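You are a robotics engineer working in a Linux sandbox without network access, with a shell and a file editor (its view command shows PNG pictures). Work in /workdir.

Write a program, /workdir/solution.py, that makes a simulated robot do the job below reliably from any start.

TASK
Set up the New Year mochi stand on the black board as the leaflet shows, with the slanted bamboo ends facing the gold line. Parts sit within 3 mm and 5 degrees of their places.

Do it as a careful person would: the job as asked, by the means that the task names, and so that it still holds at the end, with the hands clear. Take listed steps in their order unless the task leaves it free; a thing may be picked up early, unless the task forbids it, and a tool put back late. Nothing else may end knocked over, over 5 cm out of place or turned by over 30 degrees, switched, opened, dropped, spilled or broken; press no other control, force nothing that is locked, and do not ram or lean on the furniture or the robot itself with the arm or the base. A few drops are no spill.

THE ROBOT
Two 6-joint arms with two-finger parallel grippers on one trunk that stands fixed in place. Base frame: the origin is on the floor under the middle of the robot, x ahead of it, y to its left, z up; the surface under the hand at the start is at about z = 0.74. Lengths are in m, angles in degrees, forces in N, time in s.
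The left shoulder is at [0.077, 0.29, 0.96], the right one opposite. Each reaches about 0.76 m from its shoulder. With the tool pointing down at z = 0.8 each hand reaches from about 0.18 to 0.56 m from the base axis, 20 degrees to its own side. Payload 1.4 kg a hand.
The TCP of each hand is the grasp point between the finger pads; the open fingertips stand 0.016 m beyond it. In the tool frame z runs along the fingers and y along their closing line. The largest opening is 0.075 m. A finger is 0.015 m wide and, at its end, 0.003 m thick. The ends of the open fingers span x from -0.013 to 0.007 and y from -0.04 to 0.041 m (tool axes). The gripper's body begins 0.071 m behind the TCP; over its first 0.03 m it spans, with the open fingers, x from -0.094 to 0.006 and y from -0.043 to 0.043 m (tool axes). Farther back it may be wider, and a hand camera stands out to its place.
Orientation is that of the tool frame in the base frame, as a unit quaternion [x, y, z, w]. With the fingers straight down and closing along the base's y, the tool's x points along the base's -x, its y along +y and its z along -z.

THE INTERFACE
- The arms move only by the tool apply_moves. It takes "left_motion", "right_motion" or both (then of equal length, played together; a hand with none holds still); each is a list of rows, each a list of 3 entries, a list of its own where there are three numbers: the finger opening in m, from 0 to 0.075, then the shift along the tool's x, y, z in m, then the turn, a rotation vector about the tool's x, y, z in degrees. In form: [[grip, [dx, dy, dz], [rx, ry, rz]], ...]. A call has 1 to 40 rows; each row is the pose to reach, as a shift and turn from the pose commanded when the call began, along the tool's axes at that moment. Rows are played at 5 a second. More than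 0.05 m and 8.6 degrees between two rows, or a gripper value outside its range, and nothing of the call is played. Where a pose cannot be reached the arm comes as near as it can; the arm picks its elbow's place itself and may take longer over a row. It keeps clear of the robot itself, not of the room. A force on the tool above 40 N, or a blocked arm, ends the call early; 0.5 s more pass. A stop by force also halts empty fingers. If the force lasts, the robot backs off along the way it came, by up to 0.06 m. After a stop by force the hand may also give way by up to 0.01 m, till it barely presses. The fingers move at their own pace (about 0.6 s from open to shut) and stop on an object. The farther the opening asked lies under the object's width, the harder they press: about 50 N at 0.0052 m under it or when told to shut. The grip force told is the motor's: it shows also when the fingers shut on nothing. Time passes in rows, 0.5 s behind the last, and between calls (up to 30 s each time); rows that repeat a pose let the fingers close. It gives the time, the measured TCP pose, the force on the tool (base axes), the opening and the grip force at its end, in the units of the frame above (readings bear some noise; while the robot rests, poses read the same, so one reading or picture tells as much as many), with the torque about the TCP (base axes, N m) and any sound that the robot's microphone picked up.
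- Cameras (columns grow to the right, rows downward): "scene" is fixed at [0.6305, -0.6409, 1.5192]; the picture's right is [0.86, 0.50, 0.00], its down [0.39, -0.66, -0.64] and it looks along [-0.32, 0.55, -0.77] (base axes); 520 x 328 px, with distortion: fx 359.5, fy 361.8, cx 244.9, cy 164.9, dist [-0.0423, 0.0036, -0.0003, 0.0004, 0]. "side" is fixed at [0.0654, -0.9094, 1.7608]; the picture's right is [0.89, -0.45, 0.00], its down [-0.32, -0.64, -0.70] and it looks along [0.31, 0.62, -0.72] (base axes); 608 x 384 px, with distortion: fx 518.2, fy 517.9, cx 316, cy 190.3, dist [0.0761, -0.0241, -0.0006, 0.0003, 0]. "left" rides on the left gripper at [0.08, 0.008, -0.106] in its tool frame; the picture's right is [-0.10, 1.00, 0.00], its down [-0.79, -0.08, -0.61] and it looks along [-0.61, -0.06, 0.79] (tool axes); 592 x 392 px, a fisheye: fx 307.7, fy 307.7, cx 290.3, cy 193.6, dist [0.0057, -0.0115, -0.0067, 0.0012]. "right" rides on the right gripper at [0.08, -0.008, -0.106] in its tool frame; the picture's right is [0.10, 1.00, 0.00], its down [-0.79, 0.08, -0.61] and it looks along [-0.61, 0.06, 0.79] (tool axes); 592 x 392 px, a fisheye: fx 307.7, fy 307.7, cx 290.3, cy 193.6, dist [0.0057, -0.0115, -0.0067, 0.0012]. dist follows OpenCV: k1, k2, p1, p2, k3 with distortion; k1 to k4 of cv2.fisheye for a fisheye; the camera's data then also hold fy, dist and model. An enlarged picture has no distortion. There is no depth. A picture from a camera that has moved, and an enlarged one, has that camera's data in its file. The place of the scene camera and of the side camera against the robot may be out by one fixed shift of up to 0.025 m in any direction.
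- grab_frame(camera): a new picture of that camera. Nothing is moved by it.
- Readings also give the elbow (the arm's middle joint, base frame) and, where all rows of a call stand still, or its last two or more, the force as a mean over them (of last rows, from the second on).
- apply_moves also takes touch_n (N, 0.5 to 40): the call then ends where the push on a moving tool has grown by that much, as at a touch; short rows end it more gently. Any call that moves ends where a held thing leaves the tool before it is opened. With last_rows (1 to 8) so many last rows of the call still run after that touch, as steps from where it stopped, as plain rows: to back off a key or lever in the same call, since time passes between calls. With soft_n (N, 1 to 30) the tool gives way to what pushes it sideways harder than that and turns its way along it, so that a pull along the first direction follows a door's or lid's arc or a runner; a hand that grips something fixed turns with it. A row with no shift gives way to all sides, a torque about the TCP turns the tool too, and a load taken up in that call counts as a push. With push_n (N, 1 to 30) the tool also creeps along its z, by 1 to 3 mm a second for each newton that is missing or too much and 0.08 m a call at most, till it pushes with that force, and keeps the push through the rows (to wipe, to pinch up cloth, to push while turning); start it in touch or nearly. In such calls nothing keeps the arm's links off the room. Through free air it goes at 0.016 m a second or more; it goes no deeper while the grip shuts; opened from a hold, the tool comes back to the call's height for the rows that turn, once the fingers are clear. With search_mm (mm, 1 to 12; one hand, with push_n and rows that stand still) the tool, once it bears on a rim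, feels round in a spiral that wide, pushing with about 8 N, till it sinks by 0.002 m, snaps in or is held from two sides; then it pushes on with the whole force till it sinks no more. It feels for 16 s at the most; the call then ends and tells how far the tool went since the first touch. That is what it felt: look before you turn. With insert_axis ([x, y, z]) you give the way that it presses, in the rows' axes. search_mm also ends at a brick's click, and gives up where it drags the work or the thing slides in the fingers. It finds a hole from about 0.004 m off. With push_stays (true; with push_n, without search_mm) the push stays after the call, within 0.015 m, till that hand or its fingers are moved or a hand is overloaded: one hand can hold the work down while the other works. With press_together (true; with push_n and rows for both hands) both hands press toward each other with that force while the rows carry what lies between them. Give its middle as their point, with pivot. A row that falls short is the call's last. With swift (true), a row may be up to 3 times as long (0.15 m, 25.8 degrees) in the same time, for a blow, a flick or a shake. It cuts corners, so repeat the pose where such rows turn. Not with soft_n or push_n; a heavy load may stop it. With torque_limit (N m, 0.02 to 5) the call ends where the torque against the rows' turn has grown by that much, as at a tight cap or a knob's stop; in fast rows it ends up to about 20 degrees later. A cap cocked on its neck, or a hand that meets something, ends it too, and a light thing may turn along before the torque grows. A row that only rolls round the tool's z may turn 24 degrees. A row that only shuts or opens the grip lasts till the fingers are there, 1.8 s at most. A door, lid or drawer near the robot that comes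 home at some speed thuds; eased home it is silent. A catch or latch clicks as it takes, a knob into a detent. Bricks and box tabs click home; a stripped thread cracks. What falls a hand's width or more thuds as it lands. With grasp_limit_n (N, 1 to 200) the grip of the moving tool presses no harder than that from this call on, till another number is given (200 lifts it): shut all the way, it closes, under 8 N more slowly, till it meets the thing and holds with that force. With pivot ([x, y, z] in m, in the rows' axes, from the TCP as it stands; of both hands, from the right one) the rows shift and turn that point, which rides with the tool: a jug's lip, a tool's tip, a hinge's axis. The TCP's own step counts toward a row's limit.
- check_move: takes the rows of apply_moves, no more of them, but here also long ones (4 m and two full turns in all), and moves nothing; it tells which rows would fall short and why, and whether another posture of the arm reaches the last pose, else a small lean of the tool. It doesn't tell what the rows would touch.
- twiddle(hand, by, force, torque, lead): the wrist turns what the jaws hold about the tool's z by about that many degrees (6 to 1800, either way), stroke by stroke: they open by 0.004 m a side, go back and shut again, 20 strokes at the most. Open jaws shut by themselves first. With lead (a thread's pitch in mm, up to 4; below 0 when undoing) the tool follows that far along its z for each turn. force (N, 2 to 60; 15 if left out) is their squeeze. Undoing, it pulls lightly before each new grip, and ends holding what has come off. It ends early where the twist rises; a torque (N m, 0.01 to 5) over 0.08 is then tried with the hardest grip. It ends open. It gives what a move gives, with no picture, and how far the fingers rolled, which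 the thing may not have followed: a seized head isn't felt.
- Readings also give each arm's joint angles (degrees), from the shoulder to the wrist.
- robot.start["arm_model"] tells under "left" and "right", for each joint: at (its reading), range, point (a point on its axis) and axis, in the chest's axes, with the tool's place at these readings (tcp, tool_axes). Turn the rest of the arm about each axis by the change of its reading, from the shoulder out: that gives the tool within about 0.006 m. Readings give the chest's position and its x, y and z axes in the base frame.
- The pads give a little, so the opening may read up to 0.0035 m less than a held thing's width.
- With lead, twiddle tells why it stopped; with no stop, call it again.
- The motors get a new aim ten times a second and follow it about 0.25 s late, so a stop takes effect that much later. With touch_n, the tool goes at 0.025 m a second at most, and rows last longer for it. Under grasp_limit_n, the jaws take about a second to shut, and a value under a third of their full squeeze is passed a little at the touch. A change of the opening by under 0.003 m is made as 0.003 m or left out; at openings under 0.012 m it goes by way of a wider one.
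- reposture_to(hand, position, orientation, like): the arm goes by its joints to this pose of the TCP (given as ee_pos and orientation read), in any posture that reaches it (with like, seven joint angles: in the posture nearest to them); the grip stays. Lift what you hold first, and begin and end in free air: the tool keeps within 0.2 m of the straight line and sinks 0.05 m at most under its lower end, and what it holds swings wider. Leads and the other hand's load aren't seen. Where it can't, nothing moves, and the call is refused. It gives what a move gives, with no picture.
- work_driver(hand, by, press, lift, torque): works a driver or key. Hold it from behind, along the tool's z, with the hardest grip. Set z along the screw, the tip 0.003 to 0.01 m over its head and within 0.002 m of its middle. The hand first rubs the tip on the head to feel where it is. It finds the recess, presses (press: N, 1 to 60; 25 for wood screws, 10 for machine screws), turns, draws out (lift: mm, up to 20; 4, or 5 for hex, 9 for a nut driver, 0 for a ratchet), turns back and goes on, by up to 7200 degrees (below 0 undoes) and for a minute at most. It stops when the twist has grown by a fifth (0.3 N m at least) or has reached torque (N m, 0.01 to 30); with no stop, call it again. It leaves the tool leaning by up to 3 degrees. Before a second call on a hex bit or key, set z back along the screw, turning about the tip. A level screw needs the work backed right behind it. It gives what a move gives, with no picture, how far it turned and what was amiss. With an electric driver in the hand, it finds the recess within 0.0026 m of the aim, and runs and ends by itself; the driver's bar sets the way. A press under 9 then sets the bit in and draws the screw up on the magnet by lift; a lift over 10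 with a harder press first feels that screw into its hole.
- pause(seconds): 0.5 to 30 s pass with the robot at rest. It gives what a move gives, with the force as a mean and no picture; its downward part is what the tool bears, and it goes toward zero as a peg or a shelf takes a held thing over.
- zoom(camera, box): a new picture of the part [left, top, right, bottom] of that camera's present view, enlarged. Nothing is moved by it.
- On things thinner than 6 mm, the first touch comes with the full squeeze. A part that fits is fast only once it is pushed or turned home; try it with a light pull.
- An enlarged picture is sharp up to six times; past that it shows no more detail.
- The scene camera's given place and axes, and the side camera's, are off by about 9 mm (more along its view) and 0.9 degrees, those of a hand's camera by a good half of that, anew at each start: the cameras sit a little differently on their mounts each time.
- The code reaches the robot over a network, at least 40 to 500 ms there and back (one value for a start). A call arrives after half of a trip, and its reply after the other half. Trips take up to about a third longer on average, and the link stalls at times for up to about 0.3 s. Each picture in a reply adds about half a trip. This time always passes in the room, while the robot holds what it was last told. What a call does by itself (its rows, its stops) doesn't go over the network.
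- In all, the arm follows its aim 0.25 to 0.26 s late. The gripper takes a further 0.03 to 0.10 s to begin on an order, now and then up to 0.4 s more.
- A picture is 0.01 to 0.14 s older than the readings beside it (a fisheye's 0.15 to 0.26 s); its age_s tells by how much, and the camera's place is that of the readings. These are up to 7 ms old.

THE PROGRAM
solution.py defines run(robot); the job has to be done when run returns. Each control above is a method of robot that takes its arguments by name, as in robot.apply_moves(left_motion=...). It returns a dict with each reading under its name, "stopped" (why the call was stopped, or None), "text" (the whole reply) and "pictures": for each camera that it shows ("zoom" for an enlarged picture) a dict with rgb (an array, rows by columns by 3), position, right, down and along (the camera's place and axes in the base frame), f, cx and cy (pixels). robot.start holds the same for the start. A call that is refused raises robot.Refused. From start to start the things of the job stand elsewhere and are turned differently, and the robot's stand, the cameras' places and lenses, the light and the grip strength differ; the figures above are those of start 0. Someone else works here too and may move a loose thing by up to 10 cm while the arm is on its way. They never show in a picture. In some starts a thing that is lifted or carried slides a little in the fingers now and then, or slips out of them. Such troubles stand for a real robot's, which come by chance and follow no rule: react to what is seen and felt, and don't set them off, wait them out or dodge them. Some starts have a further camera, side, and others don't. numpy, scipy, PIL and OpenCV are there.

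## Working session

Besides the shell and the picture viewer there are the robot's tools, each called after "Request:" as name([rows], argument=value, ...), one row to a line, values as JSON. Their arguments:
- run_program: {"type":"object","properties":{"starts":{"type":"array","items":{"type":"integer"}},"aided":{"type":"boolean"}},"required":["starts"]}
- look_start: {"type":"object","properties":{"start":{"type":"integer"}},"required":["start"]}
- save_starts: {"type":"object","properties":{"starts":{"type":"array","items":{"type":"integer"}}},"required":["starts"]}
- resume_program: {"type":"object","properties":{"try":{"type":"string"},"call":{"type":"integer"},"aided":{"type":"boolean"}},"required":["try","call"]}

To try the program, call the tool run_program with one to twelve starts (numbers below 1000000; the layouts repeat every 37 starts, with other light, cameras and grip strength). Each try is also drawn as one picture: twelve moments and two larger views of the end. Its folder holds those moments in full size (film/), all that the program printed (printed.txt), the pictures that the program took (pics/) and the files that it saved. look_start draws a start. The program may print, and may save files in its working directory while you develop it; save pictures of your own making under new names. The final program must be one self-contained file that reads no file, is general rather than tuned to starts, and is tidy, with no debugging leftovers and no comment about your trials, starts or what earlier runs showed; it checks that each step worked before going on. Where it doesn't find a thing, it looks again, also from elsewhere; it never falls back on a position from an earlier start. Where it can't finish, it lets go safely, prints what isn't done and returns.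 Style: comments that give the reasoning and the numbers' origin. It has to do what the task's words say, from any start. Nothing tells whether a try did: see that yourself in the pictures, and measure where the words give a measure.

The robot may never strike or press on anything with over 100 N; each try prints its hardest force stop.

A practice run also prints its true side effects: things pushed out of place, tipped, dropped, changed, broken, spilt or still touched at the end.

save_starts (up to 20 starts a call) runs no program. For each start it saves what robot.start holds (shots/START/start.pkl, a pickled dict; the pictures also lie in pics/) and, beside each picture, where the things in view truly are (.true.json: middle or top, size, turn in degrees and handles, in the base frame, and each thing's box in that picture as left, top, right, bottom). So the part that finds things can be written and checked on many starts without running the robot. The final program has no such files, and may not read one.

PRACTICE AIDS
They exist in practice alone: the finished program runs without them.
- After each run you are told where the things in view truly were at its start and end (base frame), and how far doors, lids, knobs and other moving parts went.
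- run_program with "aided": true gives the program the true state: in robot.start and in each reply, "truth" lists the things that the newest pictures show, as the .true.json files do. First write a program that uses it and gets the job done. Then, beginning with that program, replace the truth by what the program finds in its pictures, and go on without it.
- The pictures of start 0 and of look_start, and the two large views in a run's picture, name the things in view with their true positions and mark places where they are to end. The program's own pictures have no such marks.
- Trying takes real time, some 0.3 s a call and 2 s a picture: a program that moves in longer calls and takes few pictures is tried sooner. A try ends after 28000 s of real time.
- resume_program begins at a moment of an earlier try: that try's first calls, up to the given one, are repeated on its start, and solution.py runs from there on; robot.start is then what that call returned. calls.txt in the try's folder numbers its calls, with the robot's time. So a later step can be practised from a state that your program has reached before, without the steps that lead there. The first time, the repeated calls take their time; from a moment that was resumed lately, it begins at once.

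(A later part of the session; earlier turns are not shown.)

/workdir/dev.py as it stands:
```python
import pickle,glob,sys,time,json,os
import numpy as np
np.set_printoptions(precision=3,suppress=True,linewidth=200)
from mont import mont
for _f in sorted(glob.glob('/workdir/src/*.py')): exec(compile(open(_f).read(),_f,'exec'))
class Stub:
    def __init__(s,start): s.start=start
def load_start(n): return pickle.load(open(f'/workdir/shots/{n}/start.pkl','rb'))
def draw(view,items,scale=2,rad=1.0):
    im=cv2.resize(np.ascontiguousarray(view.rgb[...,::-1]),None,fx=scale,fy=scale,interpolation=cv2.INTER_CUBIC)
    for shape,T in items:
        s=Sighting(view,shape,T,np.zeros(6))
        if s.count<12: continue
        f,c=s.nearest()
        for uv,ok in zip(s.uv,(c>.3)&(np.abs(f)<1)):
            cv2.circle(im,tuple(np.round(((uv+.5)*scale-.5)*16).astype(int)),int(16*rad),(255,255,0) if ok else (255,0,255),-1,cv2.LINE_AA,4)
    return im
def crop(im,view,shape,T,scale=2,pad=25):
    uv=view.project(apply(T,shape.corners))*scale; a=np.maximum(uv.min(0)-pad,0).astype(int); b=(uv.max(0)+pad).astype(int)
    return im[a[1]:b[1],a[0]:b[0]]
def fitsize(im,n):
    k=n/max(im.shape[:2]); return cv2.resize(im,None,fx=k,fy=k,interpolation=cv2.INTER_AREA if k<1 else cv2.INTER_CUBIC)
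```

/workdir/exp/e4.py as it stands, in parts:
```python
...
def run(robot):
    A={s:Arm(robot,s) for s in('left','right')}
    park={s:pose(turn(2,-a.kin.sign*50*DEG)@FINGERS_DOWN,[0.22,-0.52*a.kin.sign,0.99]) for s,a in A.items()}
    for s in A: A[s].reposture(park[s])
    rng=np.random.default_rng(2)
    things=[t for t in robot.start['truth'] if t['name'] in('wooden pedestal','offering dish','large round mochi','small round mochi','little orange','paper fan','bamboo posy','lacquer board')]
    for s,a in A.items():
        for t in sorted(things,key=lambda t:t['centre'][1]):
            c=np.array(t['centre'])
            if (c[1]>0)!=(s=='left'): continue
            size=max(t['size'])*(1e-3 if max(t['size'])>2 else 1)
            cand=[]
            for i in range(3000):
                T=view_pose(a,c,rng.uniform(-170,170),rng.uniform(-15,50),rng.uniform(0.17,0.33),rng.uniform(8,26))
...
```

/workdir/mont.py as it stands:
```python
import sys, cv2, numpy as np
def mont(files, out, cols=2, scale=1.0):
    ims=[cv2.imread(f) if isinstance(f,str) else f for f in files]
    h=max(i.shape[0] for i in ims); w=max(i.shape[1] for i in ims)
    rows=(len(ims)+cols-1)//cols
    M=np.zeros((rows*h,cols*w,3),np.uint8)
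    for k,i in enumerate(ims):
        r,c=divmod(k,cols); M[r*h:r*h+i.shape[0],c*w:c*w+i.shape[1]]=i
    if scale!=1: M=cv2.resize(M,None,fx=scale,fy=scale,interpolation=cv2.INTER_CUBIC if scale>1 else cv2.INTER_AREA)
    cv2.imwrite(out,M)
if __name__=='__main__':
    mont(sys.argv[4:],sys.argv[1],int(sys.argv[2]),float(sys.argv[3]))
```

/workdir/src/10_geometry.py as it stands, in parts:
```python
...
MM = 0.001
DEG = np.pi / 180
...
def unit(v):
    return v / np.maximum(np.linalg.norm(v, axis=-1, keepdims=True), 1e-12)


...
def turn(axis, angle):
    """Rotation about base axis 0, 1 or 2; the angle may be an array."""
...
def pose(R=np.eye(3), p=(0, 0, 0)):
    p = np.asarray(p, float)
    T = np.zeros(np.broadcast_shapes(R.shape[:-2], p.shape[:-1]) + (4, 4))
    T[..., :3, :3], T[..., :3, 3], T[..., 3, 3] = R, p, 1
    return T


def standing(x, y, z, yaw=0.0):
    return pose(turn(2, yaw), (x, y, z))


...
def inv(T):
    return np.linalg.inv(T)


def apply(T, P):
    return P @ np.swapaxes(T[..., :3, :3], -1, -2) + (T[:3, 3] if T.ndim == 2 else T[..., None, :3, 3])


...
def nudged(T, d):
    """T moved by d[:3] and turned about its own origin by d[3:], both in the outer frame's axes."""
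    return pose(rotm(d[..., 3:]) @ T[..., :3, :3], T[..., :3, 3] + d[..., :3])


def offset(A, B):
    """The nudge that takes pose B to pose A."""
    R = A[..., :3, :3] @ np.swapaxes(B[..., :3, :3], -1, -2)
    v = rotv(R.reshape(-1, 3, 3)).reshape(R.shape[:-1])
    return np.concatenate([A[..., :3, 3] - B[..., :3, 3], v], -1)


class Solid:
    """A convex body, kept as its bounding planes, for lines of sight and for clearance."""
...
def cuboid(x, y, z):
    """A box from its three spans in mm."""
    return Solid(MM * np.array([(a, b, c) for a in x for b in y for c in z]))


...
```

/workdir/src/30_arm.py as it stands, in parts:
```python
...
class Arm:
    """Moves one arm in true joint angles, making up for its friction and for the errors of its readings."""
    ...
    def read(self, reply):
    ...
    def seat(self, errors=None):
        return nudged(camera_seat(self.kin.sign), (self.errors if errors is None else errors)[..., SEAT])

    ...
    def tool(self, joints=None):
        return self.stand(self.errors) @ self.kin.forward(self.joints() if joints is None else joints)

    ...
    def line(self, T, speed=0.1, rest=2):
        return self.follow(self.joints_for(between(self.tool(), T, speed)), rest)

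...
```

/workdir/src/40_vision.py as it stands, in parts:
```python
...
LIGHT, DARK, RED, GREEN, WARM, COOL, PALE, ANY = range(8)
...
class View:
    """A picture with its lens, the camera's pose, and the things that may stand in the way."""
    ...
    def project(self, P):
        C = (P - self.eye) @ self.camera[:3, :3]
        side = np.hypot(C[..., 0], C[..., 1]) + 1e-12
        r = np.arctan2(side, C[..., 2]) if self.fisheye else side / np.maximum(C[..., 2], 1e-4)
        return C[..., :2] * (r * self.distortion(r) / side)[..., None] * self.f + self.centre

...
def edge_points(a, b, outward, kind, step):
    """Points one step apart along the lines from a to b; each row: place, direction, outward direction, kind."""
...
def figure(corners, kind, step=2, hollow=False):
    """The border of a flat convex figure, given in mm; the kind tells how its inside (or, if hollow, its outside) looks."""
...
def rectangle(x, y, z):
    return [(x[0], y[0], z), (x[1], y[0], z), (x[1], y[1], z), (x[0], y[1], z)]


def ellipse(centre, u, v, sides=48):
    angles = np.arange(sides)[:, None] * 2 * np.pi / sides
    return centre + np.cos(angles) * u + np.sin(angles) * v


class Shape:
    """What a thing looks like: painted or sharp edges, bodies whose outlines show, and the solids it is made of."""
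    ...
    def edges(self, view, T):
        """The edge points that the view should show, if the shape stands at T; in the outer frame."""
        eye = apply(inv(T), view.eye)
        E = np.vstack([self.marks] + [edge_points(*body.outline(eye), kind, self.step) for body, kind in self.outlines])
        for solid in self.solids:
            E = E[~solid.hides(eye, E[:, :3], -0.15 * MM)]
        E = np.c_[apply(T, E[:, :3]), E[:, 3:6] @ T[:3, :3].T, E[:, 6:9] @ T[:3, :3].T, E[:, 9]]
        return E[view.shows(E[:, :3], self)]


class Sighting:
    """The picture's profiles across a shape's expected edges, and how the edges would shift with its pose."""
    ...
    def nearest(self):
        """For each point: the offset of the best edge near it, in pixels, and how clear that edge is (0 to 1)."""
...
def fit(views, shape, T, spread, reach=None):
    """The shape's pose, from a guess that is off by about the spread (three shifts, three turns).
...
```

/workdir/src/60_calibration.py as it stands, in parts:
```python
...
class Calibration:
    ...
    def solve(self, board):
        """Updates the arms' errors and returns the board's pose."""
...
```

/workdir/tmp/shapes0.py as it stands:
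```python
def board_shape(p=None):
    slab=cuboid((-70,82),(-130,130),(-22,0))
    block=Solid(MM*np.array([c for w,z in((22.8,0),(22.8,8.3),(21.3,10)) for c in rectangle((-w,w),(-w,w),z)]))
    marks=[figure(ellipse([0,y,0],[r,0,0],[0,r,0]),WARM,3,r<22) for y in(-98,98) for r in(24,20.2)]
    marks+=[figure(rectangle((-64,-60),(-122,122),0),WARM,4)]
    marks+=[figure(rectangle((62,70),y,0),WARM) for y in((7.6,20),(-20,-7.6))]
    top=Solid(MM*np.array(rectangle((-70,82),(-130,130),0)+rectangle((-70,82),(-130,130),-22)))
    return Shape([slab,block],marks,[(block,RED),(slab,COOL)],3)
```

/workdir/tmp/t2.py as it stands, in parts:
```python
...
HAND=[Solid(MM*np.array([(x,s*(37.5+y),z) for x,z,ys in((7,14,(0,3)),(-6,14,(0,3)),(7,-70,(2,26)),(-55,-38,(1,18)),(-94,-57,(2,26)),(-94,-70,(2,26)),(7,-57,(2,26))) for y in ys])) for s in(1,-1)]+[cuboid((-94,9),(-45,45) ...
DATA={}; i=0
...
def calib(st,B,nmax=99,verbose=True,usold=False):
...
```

```bash
cd /workdir; cat > tune.py <<'E'
from dev import *
from scipy.spatial import cKDTree
def tune(make,par,free,obs,spread,rounds=4,shared=False,reach=None,quiet=False):
    """obs: list of [view,T,T0]; pose priors `spread` about T0"""
    par=dict(par); spread=np.array(spread)
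    for it in range(rounds):
        sh=make(par); var=[make({**par,k:par[k]+0.1}) for k in free]
        A=np.eye(len(free))*0.3; b=np.zeros(len(free)); qs=[]; rm=[]
        for o in obs:
            v,T,T0=o; f=fit([v],sh,T if it else T0,spread,spread*.15 if it else reach); o[1]=T=f.pose; qs.append(f.quality)
            if f.quality<0.25: continue
            s=Sighting(v,sh,T,np.array([.0003]*3+[0]*3)*(it<rounds-2)); r,c=s.nearest(); w=c/(1+(r/(2*s.step*(3 if it<rounds-2 else 1)))**2)**2; cols=[]
            rm.append(np.sqrt((w*r*r).sum()/w.sum()))
            for m in var:
                s2=Sighting(v,m,T,np.zeros(6)); key=lambda s:np.c_[s.uv,s.across*40,s.kind*100]
                d,j=cKDTree(key(s2)).query(key(s)); nn=unit(s.across+s2.across[j]); g=((s2.uv[j]-s.uv)*nn).sum(1)/0.1
                g[(np.abs(g)>3*np.linalg.norm(s.J[:,:3],axis=1)*MM)]=0; cols.append(g)
            J=np.c_[s.J,np.array(cols).T]; H=J.T@(J*w[:,None]); g=J.T@(w*r); P=np.diag(1/spread**2)*4; H[:6,:6]+=P; g[:6]-=P@offset(T,T0)
            K=H[6:,:6]@np.linalg.inv(H[:6,:6]); A+=H[6:,6:]-K@H[:6,6:]; b+=g[6:]-K@g[:6]
        dx=np.clip(np.linalg.solve(A,b),-1.5,1.5)
        for k,x in zip(free,dx): par[k]+=x
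        if not quiet or it==rounds-1: print({k:round(float(par[k]),2) for k in free},'q',np.round(np.mean(qs),2) if len(qs)>16 else np.round(qs,2),'rms',np.mean(rm).round(3))
    return par
def sheet(obs,sh,out='tmp/a.png',cols=5,n=380,rad=1.0):
    mont([fitsize(crop(draw(v,[(sh,T)],2,rad),v,sh,T),n) for v,T,_ in obs],out,cols)
E
python3 - <<'E'
s=open('src/40_vision.py').read()
s=s.replace('''        for solid in self.solids:
            E = E[~solid''','''        E = E[(E[:, 2] > self.corners[:, 2].min() + 1.5 * MM) | (E[:, 8] > -0.2)]  # a foot is lost in its shadow
        for solid in self.solids:
            E = E[~solid''')
open('src/40_vision.py','w').write(s)
E
cat > tmp/t3.py <<'E'
import sys; sys.path.insert(0,'tmp')
from tune import *
from t2 import *
from types import SimpleNamespace as NS
def make(p):
    p=NS(**p)
    slab=cuboid((p.xf,p.xb),(-130,130),(-22,0))
    block=Solid(MM*np.array([c for w,z in((p.bw,0),(p.bw,p.bs),(p.bt,p.bh)) for c in rectangle((-w,w),(-w,w),z)]))
    marks=[figure(ellipse([p.rx,y,p.gz],[r,0,0],[0,r,0]),WARM,3,r<22) for y in(-p.ry,p.ry) for r in(p.ro,p.ri)]
    marks+=[figure(rectangle((p.l0,p.l1),(-p.ly,p.ly),p.gz),WARM,4)]
    marks+=[figure(rectangle((p.sx-p.sw,p.sx+p.sw),y,p.gz),WARM) for y in((p.s0,p.s1),(-p.s1,-p.s0))]
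    return Shape([slab,block],marks,[(block,RED),(slab,COOL)],3)
par=dict(xf=-70,xb=82,bw=22.8,bs=8.3,bt=21.3,bh=10,rx=0,ry=98,gz=0.2,ro=24,ri=20.2,l0=-64,l1=-60,ly=122,sx=66,sw=4,s0=7.6,s1=20)
obs=[[View(s['pic'],o['cam0'],[(1,pose(s['R'],s['p']),HAND,.006)]),o['T'],o['T']] for st in DATA for s,o in DATA[st][::2]]
B=make(par); print(np.mean([calib(st,B,verbose=False)[0] for st in DATA],0))
par=tune(make,par,[k for k in par if k!='ry'],obs,[.02]*3+[.1]*3,4,reach=[.001]*3+[.004]*3)
B=make(par); print(np.mean([calib(st,B,verbose=False)[0] for st in DATA],0))
sheet(obs[::11],B,cols=3,n=600)
E
python3 tmp/t3.py
```

```text
[0.195 0.259 0.234 0.076 0.086 0.058]
{'xf': -69.81, 'xb': 81.7, 'bw': 21.87, 'bs': 9.24, 'bt': 20.8, 'bh': 10.24, 'rx': -0.02, 'gz': 0.6, 'ro': 24.16, 'ri': 19.78, 'l0': -64.19, 'l1': -59.73, 'ly': 122.33, 'sx': 66.08, 'sw': 4.13, 's0': 7.53, 's1': 20.18} q 0.94 rms 0.421
{'xf': -69.84, 'xb': 81.61, 'bw': 21.72, 'bs': 9.43, 'bt': 20.84, 'bh': 10.2, 'rx': -0.08, 'gz': 0.68, 'ro': 24.18, 'ri': 19.74, 'l0': -64.26, 'l1': -59.75, 'ly': 122.3, 'sx': 65.98, 'sw': 4.14, 's0': 7.55, 's1': 20.16} q 0.95 rms 0.353
{'xf': -69.79, 'xb': 81.74, 'bw': 21.79, 'bs': 9.42, 'bt': 20.79, 'bh': 10.33, 'rx': 0.04, 'gz': 0.7, 'ro': 24.16, 'ri': 19.77, 'l0': -64.1, 'l1': -59.62, 'ly': 122.26, 'sx': 66.06, 'sw': 4.13, 's0': 7.56, 's1': 20.15} q 0.96 rms 0.236
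{'xf': -69.74, 'xb': 81.79, 'bw': 21.86, 'bs': 9.39, 'bt': 20.68, 'bh': 10.42, 'rx': 0.1, 'gz': 0.7, 'ro': 24.16, 'ri': 19.78, 'l0': -64.03, 'l1': -59.56, 'ly': 122.24, 'sx': 66.1, 'sw': 4.13, 's0': 7.57, 's1': 20.15} q 0.95 rms 0.231
[0.21  0.243 0.227 0.081 0.111 0.06 ]
```

View /workdir/tmp/a.png

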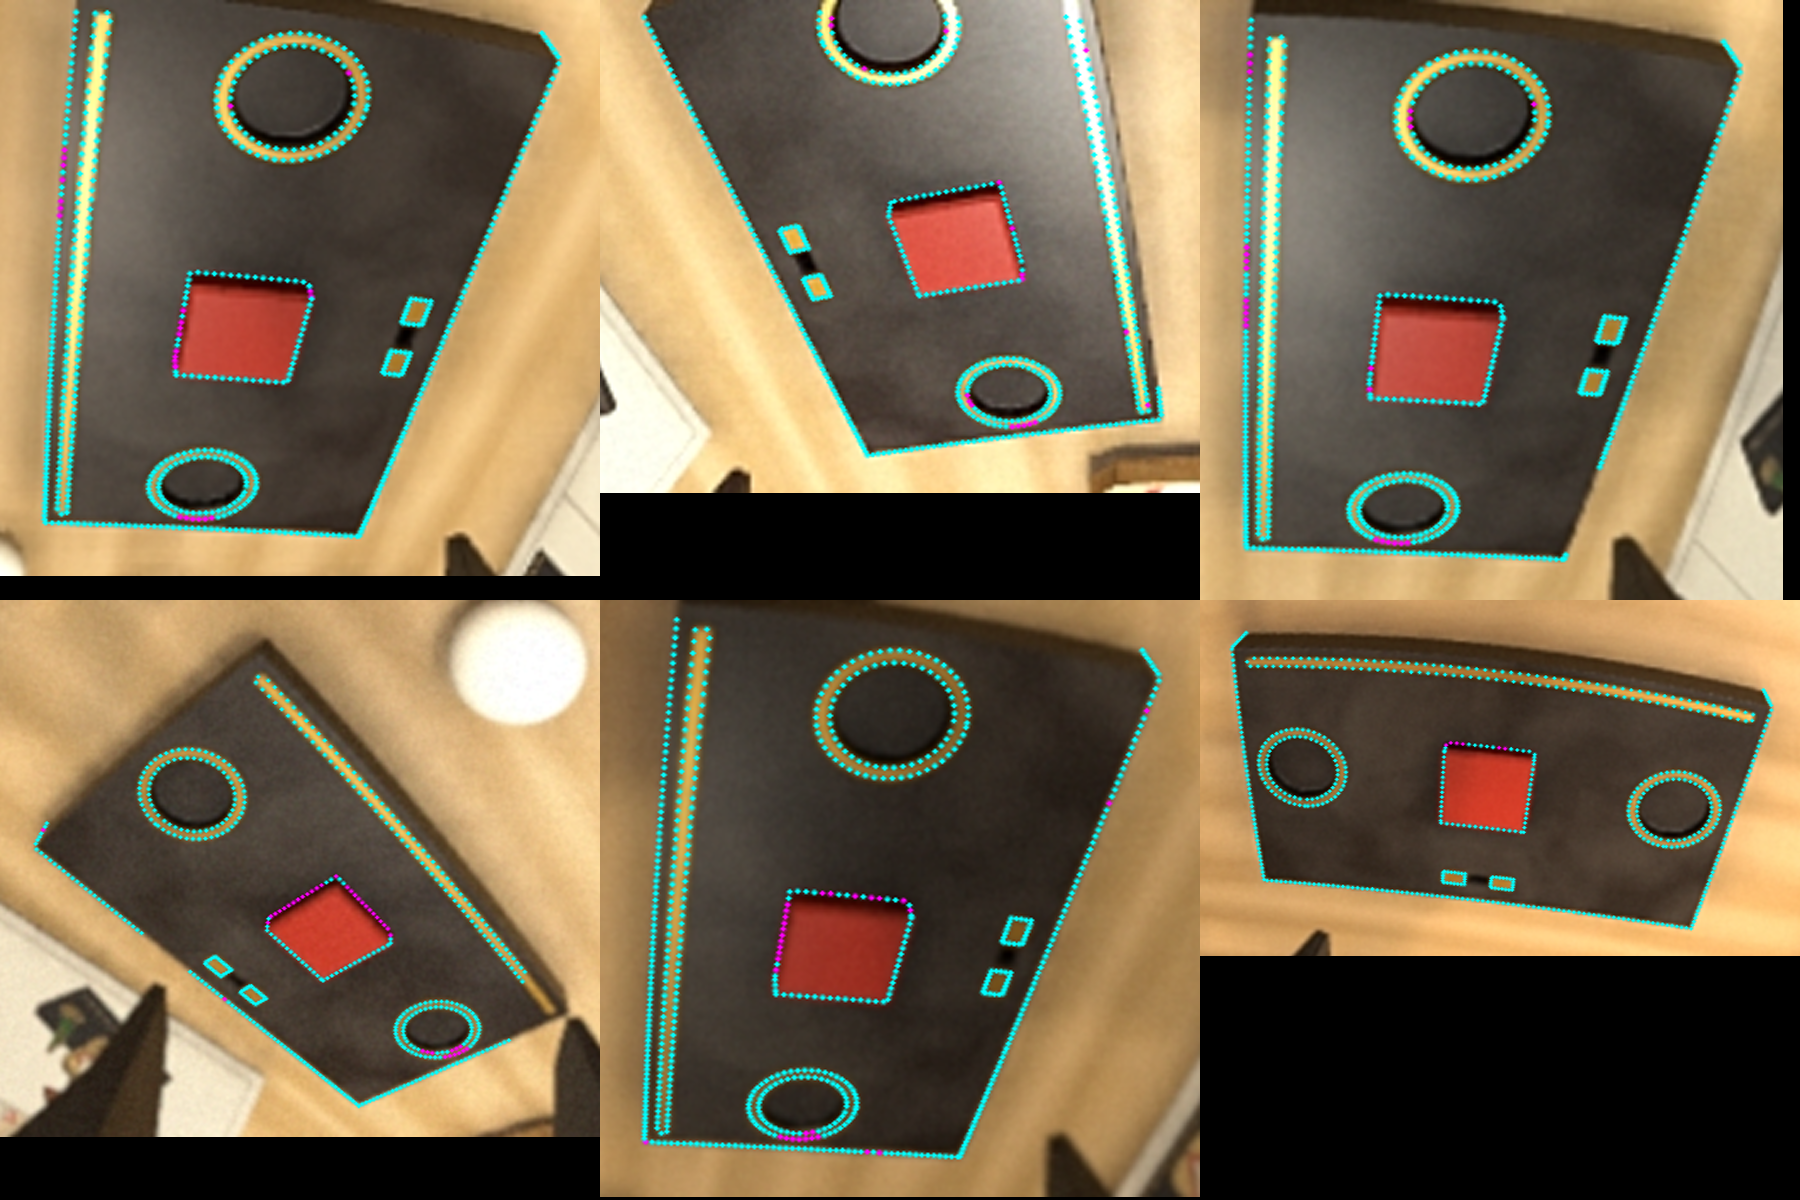

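```bash
cd /workdir; cat > tmp/t4.py <<'E'
import sys; sys.path.insert(0,'tmp')
from tune import *
from t2 import *
from types import SimpleNamespace as NS
B=board_shape(); _,arms,b=calib(2,B,verbose=False)
pickle.dump(({s:a.errors for s,a in arms.items()},b),open('tmp/err2.pkl','wb'))
E
python3 tmp/t4.py; cat > tmp/parts.py <<'E'
import sys; sys.path.insert(0,'tmp')
from tune import *
from types import SimpleNamespace as NS
HAND=[Solid(MM*np.array([(x,s*(37.5+y),z) for x,z,ys in((7,14,(0,3)),(-6,14,(0,3)),(7,-70,(2,26)),(-55,-38,(1,18)),(-94,-57,(2,26)),(-94,-70,(2,26)),(7,-57,(2,26))) for y in ys])) for s in(1,-1)]+[cuboid((-94,9),(-45,45),(-90,-68))]
err,b=pickle.load(open('tmp/err2.pkl','rb')); stub=Stub(load_start(2)); arms={s:Arm(stub,s) for s in err}
S,am,tr=pickle.load(open('runs/007_start2/shots.pkl','rb'))
W=b@inv(standing(.502,-.045,.762))
def view(i):
    s=S[i]; a=arms[s['side']]; a.errors=err[a.side]; a.q,a.aim=s['q'],s['aim']
    return View(s['pic'],inv(W)@a.tool()@a.seat(),[(1,inv(W)@a.tool(),HAND,.003)])
def observations(name,dyaw=0):
    out=[]
    for i,s in enumerate(S):
        if s['tag']==name:
            t=s['truth']; T=standing(*t['centre'][:2],t['foot_top_z'][0],(t['yaw']+dyaw)*DEG); out.append([view(i),T,T])
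    return out
def relocate(obs,sh,sp=np.array([.004,.004,.002,.005,.005,.05])):
    # common offset of all views of one thing
    for key in set(tuple(o[2][:2,3]) for o in obs):
        G=[o for o in obs if tuple(o[2][:2,3])==key]
        F=[fit([o[0]],sh,o[2],sp) for o in G]; D=np.array([offset(f.pose,G[0][2]) for f in F])
        print(np.c_[D*[1e3,1e3,1e3,57,57,57],[f.quality for f in F]])
        for o,f in zip(G,F): o[1]=f.pose; o[2]=nudged(o[2],np.median(D,0))
def square(w,z): return rectangle((-w,w),(-w,w),z)
def quarters(pts): return [np.array(pts,float)@turn(2,k*np.pi/2).T for k in range(4)]
E
cat > tmp/t5.py <<'E'
from parts import *
def ped(p):
    p=NS(**p)
    walls=[Solid(MM*c) for c in quarters([(x,s*x,z) for s in(1,-1) for x,z in((28,0),(28,48),(p.ch,48),(p.wi,p.cz),(p.wi,0))])]
    marks=[figure(square(28,48),LIGHT),figure(square(p.wi,p.cz),LIGHT,hollow=True)]
    marks+=[figure(c,RED,1.5) for c in quarters(ellipse([28.2,0,p.dz],[0,p.dr,0],[0,0,p.dr]))]
    marks+=[edge_points(np.array([c[0]])*MM,np.array([c[1]])*MM,unit(c[:1]*[1,1,0]),ANY,2*MM) for c in quarters([(28,28,2),(28,28,46)])]
    return Shape(walls,marks)
par=dict(ch=25.5,wi=24,cz=46.5,dz=24,dr=9)
obs=observations('wooden pedestal'); relocate(obs,ped(par))
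par=tune(ped,par,['wi','cz','dz','dr'],obs,[.001]*3+[.005,.005,.01],5); relocate(obs,ped(par))
A=[fitsize(crop(draw(v,[(ped(par),T)],2),v,ped(par),T),380) for v,T,_ in obs]
def octagon(w,c,z): return np.vstack(quarters([(w,-c,z),(w,c,z)]))
def dish(p):
    p=NS(**p)
    O,I=octagon(p.w,p.c,p.h),octagon(p.wi,p.ci,p.h)
    walls=[Solid(MM*np.array([(*q[:2],z) for q in(O[i-1],O[i],I[i-1],I[i]) for z in(p.under,p.h)])) for i in range(8)]
    floor=Solid(MM*np.vstack([octagon(p.w,p.c,p.under),octagon(p.w,p.c,p.fl-.5)]))
    marks=[figure(O,LIGHT,3),figure(I,LIGHT,3,True),figure(np.vstack(quarters([(p.ro,0,p.fl)])),RED,3),figure(np.vstack(quarters([(p.ri,0,p.fl)])),RED,3,True),figure(octagon(p.w,p.c,p.under),ANY,3)]
    return Shape(walls+[floor,cuboid((-22,22),(-22,22),(0,p.under))],marks)
par=dict(w=52,c=34,wi=49,ci=32.8,h=26,under=6,fl=10,ro=44,ri=37)
obs=observations('offering dish'); relocate(obs,dish(par))
par=tune(dish,par,['c','wi','ci','under','fl','ro','ri'],obs,[.001]*3+[.005,.005,.01],6); relocate(obs,dish(par))
A+=[fitsize(crop(draw(v,[(dish(par),T)],2),v,dish(par),T),380) for v,T,_ in obs]
mont(A,'tmp/a.png',5)
E
python3 tmp/t5.py
```

```text
[[-2.068  1.173 -0.946  0.001  0.058 -0.097  0.436]
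 [ 0.861  0.239  0.544 -0.316 -0.116 -0.114  0.687]
 [-0.366  1.827  0.682  0.396 -0.301 -0.256  0.727]
 [ 1.46   0.392  0.273  0.071 -0.449 -0.107  0.67 ]
 [-1.255  1.873 -0.158  0.338  0.17  -0.328  0.607]]
{'wi': 23.85, 'cz': 46.59, 'dz': 23.94, 'dr': 9.07} q [0.39 0.69 0.74 0.67 0.61] rms 0.91
{'wi': 23.77, 'cz': 46.64, 'dz': 23.92, 'dr': 9.1} q [0.47 0.74 0.72 0.69 0.6 ] rms 0.858
{'wi': 23.65, 'cz': 46.73, 'dz': 23.92, 'dr': 9.11} q [0.48 0.78 0.73 0.67 0.61] rms 0.866
{'wi': 23.58, 'cz': 46.77, 'dz': 23.93, 'dr': 9.11} q [0.37 0.84 0.69 0.67 0.62] rms 0.404
{'wi': 23.45, 'cz': 46.85, 'dz': 23.93, 'dr': 9.11} q [0.52 0.85 0.7  0.65 0.61] rms 0.386
[[-1.127 -0.496 -0.066 -0.032  0.098  0.045  0.522]
 [ 1.302 -1.043  0.196 -0.364 -0.027 -0.033  0.748]
 [ 0.513  1.253  0.088  0.417 -0.21  -0.203  0.702]
 [ 1.888 -0.786 -0.038 -0.019 -0.348  0.025  0.681]
 [-0.891  0.939 -0.505  0.386  0.316 -0.165  0.642]]
[[ 1.538  0.891  0.603  0.083 -0.038 -0.3    0.188]
 [ 1.739  0.61   0.669  0.351 -0.315 -0.275  0.367]
 [ 1.803 -1.072  0.566 -0.209 -0.349 -0.342  0.436]
 [-1.524 -0.054  0.167  0.32  -0.    -0.303  0.47 ]
 [-0.19  -1.344  0.74  -0.27   0.085 -0.309  0.514]]
{'c': 34.13, 'wi': 48.75, 'ci': 33.36, 'under': 6.45, 'fl': 10.15, 'ro': 43.89, 'ri': 36.85} q [0.44 0.37 0.44 0.35 0.52] rms 1.117
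{'c': 34.89, 'wi': 48.71, 'ci': 33.88, 'under': 7.1, 'fl': 10.25, 'ro': 43.88, 'ri': 37.17} q [0.46 0.47 0.49 0.35 0.53] rms 0.944
{'c': 35.97, 'wi': 48.72, 'ci': 33.95, 'under': 8.05, 'fl': 10.37, 'ro': 43.86, 'ri': 37.6} q [0.53 0.53 0.52 0.46 0.55] rms 0.924
{'c': 36.39, 'wi': 48.71, 'ci': 33.95, 'under': 8.2, 'fl': 10.45, 'ro': 43.84, 'ri': 38.1} q [0.56 0.67 0.67 0.58 0.58] rms 0.72
{'c': 36.43, 'wi': 48.7, 'ci': 33.96, 'under': 8.21, 'fl': 10.42, 'ro': 43.81, 'ri': 38.18} q [0.6  0.72 0.72 0.68 0.58] rms 0.221
{'c': 36.44, 'wi': 48.7, 'ci': 33.96, 'under': 8.21, 'fl': 10.41, 'ro': 43.8, 'ri': 38.27} q [0.6  0.73 0.73 0.68 0.61] rms 0.221
[[-0.669  0.999  0.124 -0.071 -0.128  0.067  0.601]
 [-0.55   0.038  0.564  0.168 -0.266 -0.022  0.725]
 [-0.884 -0.068  0.756 -0.194 -0.163 -0.108  0.731]
 [-0.696 -0.387  0.4    0.067 -0.213 -0.034  0.678]
 [-1.955 -0.074  0.834 -0.232  0.203  0.05   0.611]]
```

View /workdir/tmp/a.png

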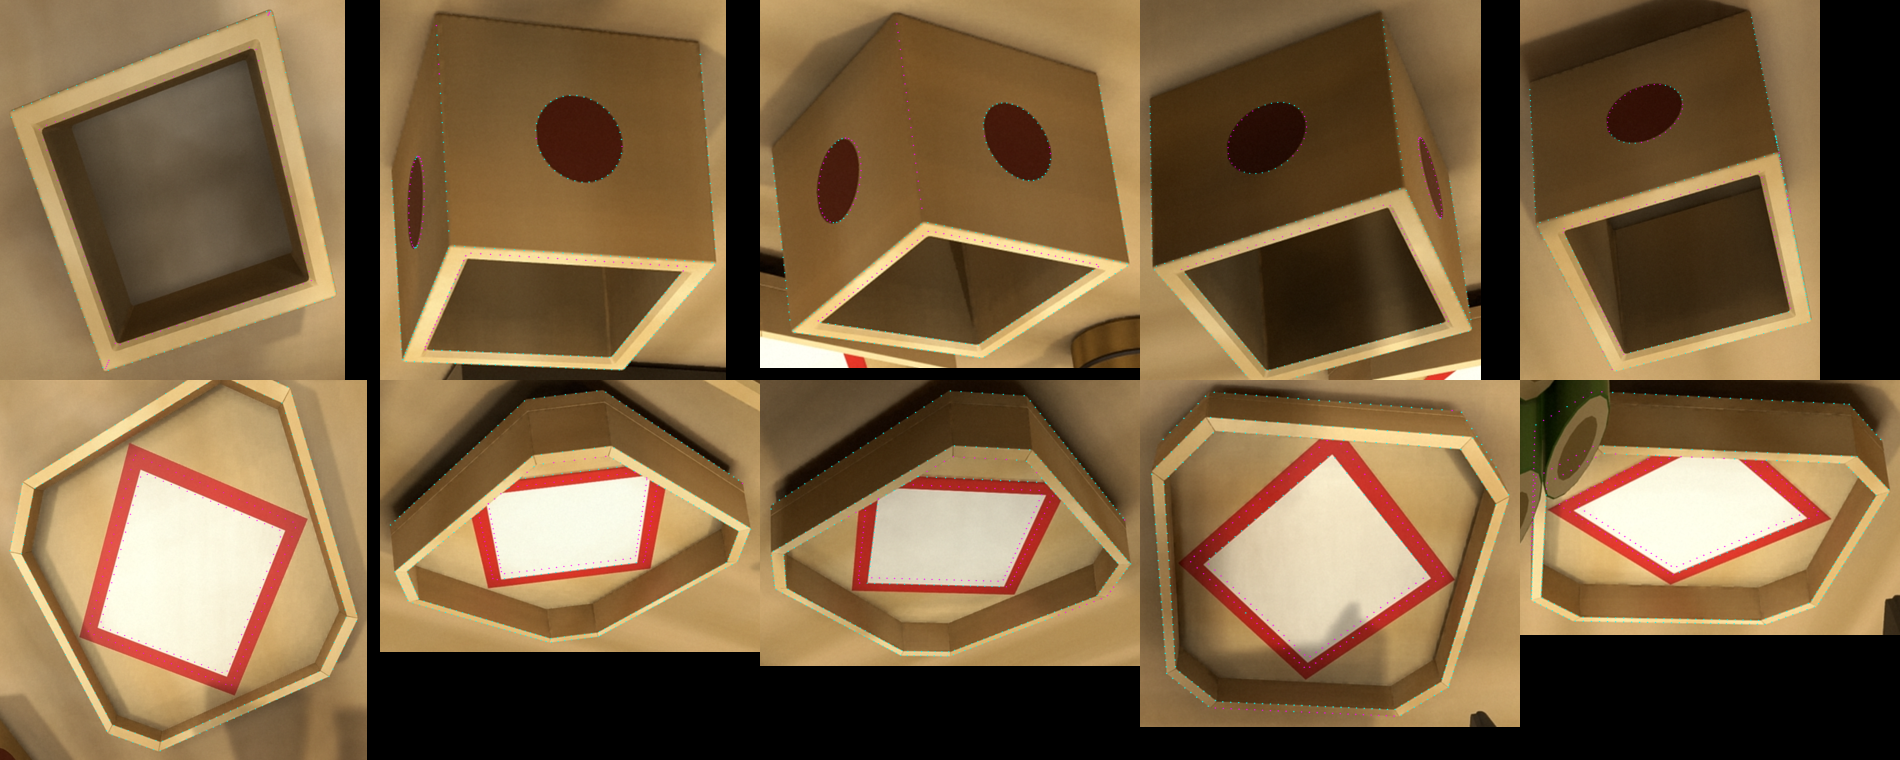

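```bash
cd /workdir; cat >> tmp/parts.py <<'E'
def rectify(v,T,origin,u,w,ru,rw,ppm=8,grid=5):
    a=np.arange(ru[0],ru[1],1/ppm); c=np.arange(rw[1],rw[0],-1/ppm)
    P=(np.array(origin)+a[None,:,None]*np.array(u)+c[:,None,None]*np.array(w))*MM
    uv=v.project(P@T[:3,:3].T+T[:3,3]).astype(np.float32)
    im=cv2.remap(np.ascontiguousarray(v.rgb[...,::-1]),uv,None,cv2.INTER_CUBIC); im=(255*(im/255.)**.75).astype(np.uint8); ov=im.copy()
    for g in range(-200,200,grid):
        x=int(round((g-ru[0])*ppm)); y=int(round((rw[1]-g)*ppm)); col=(255,0,0) if g%(2*grid)==0 else (255,255,0)
        cv2.line(ov,(x,0),(x,9999),col,1); cv2.line(ov,(0,y),(9999,y),col,1)
    im=cv2.addWeighted(im,.7,ov,.3,0)
    for g in range(-200,200,2*grid):
        x=int(round((g-ru[0])*ppm)); y=int(round((rw[1]-g)*ppm))
        cv2.putText(im,str(g),(x+2,12),0,.4,(255,255,255),1,cv2.LINE_AA); cv2.putText(im,str(g),(2,y-2),0,.4,(255,255,255),1,cv2.LINE_AA)
    return im
X,Y,Z=np.eye(3)
E
cat >> tmp/t5.py <<'E'
v,T,_=obs[0]; A=[rectify(v,T,[0,0,26],X,Y,(-5,55),(-5,55),10),rectify(v,T,[0,0,10.4],X,Y,(-5,55),(-5,55),10),rectify(obs[3][0],obs[3][1],[0,0,10.4],X,Y,(-60,60),(-60,60),5)]
o=observations('wooden pedestal'); par=dict(ch=25.5,wi=23.4,cz=46.8,dz=24,dr=9); relocate(o,ped(par)); v,T,_=o[0]; A+=[rectify(v,T,[0,0,48],X,Y,(-30,30),(-30,30),10)]
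o=observations('paper fan')
def fan(p):
    p=NS(**p)
    return None
A+=[rectify(o[k][0],o[k][1],[0,0,0],X,Z,(-75,75),(15,165),4) for k in(3,1)]
mont(A,'tmp/a.png',3)
E
python3 tmp/t5.py >/dev/null
```

```text
(no output)
```

View /workdir/tmp/a.png

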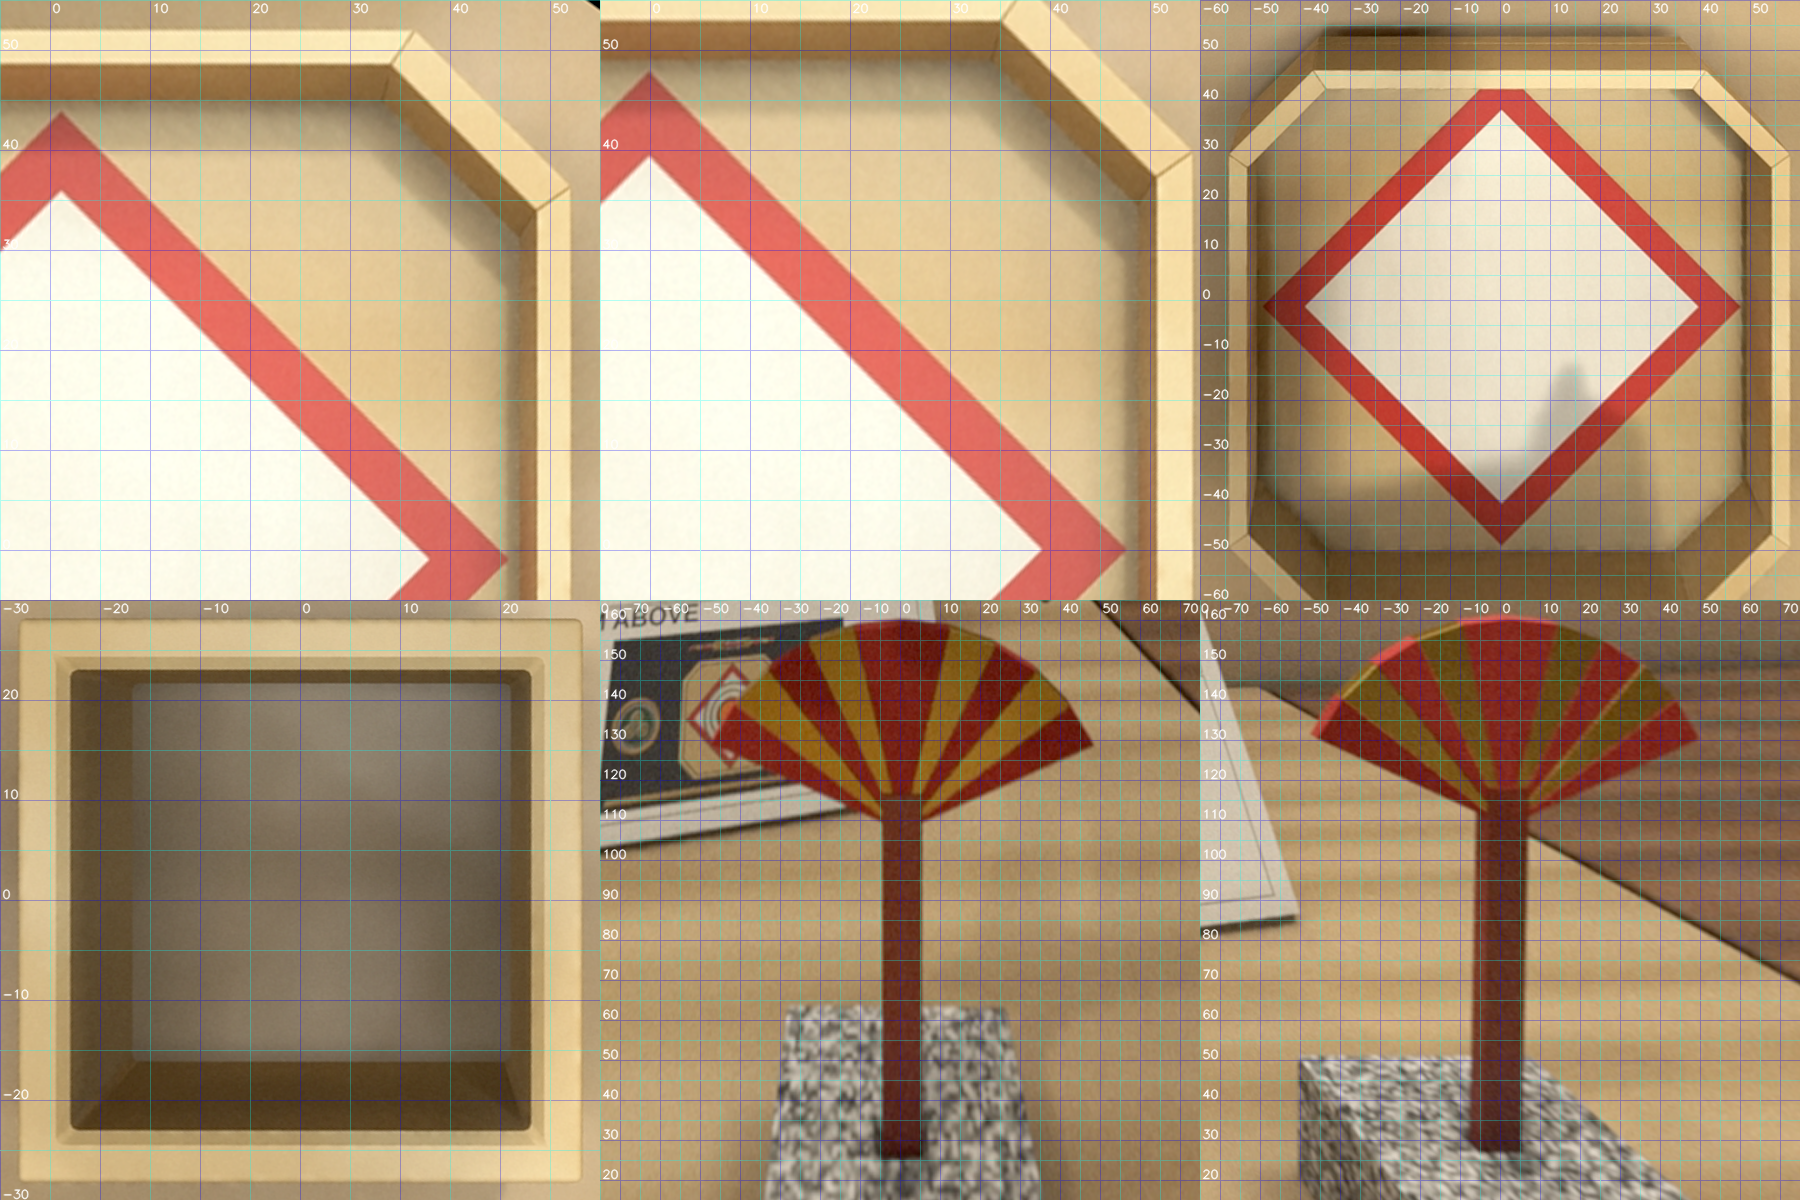

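```bash
cd /workdir; python3 - <<'E'
s=open('tmp/t5.py').read()
s=s[:s.index("v,T,_=obs[0]; A=[rect")]
s=s.replace("par=dict(ch=25.5,wi=24,cz=46.5,dz=24,dr=9)","par=dict(ch=24.4,wi=23,cz=46.6,dz=24,dr=9)").replace("par=dict(w=52,c=34,wi=49,ci=32.8,h=26,under=6,fl=10,ro=44,ri=37)","par=dict(w=52,c=36.4,wi=48.6,ci=34,h=26,under=8,fl=11,ro=48,ri=39.5)")
open('tmp/t5.py','w').write(s)
E
python3 tmp/t5.py | grep -A5 rms | tail -32
cat > tmp/t6.py <<'E'
from parts import *
A=[]
for name,R,H,ks in(('large round mochi',35,30,(1,2)),('small round mochi',28,25,(2,)),('little orange',20,32,(1,2))):
    obs=observations(name)
    for k in ks:
        v,T,_=obs[k]; d=unit(T[:3,3]+[0,0,.01]-v.eye); r=unit(np.cross(d,Z)); up=np.cross(r,d); print(name,k,np.degrees(np.arcsin(-d[2])))
        A.append(rectify(v,pose(p=T[:3,3]),[0,0,10],r,up,(-R,R),(-R,R),300/R))
v,T,_=observations('little orange')[0]; A.append(rectify(v,T,[0,0,26],X,Y,(-20,20),(-20,20),15))
mont(A,'tmp/a.png',3)
obs=observations('bamboo posy'); A=[]
for k in(0,5): v,T,_=obs[k]; A.append(rectify(v,T,[0,0,80],X,Y,(-25,25),(-25,25),10))
for k in(1,2,3,4,6,7,8,9):
    v,T,_=obs[k]; e=apply(inv(T),v.eye); print(k,np.degrees(np.arctan2(e[1],e[0])),np.degrees(np.arctan2(e[2]-.05,np.hypot(*e[:2]))))
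    if k in(1,2,3,4,7): A.append(rectify(v,T,[0,0,0],X if abs(e[1])>abs(e[0]) else Y,Z,(-25,25),(-15,115),7))
mont([np.vstack(A[:2])]+A[2:],'tmp/b.png',6)
E
python3 tmp/t6.py
```

```text
{'wi': 23.09, 'cz': 47.14, 'dz': 23.96, 'dr': 9.07} q [0.69 0.62 0.59 0.67 0.59] rms 0.87
{'wi': 23.06, 'cz': 47.22, 'dz': 23.93, 'dr': 9.09} q [0.96 0.85 0.73 0.76 0.8 ] rms 0.564
{'wi': 23.05, 'cz': 47.26, 'dz': 23.91, 'dr': 9.1} q [0.96 0.81 0.76 0.82 0.81] rms 0.584
{'wi': 23.07, 'cz': 47.22, 'dz': 23.91, 'dr': 9.11} q [0.96 0.81 0.76 0.82 0.81] rms 0.364
{'wi': 23.08, 'cz': 47.19, 'dz': 23.92, 'dr': 9.11} q [0.96 0.81 0.77 0.82 0.8 ] rms 0.347
[[-1.391  0.038 -0.001 -0.025  0.113  0.026  0.956]
 [ 1.096 -0.513 -0.095 -0.316 -0.032 -0.023  0.81 ]
 [ 0.408  1.872 -0.278  0.342 -0.198 -0.226  0.768]
 [ 1.507 -0.267 -0.233 -0.022 -0.259 -0.009  0.804]
 [-1.125  1.263 -0.606  0.373  0.31  -0.172  0.809]]
--
{'c': 36.45, 'wi': 48.69, 'ci': 33.96, 'under': 8.21, 'fl': 12.22, 'ro': 47.48, 'ri': 39.04} q [0.88 0.8  0.69 0.76 0.56] rms 0.788
{'c': 36.43, 'wi': 48.7, 'ci': 33.95, 'under': 8.22, 'fl': 12.39, 'ro': 47.43, 'ri': 38.96} q [1.   0.95 0.93 0.94 0.86] rms 0.234
{'c': 36.44, 'wi': 48.7, 'ci': 33.95, 'under': 8.22, 'fl': 12.4, 'ro': 47.42, 'ri': 38.96} q [1.   0.95 0.93 0.94 0.86] rms 0.168
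{'c': 36.44, 'wi': 48.7, 'ci': 33.95, 'under': 8.22, 'fl': 12.4, 'ro': 47.42, 'ri': 38.96} q [1.   0.95 0.93 0.94 0.86] rms 0.168
{'c': 36.42, 'wi': 48.69, 'ci': 33.95, 'under': 8.22, 'fl': 12.4, 'ro': 47.42, 'ri': 38.96} q [1.   0.95 0.93 0.94 0.86] rms 0.114
{'c': 36.42, 'wi': 48.69, 'ci': 33.95, 'under': 8.22, 'fl': 12.4, 'ro': 47.42, 'ri': 38.96} q [1.   0.95 0.93 0.94 0.86] rms 0.111
[[-0.008  1.059 -0.454 -0.003  0.022  0.071  1.   ]
 [ 0.037  0.059 -0.047  0.272  0.024 -0.022  0.945]
 [-0.186 -0.019  0.109 -0.089  0.084 -0.091  0.93 ]
 [-0.077 -0.321 -0.218  0.204  0.057 -0.03   0.943]
 [-1.328  0.021  0.232 -0.131  0.475  0.07   0.863]]
large round mochi 1 45.77255619960048
large round mochi 2 48.16452426967215
small round mochi 2 45.669551361520895
little orange 1 28.704410608046366
little orange 2 35.996993658158054
1 14.64668607828067 22.33890134083532
2 93.09606120592196 20.102442981494544
3 160.79897940807612 30.69623281394802
4 -25.26677750276989 49.15916275706124
6 -2.8746029592848323 34.86509170491568
7 72.03440386079257 35.96325290637716
8 125.49609172840809 38.180378292941846
9 30.27379339071869 59.201998167214754
```

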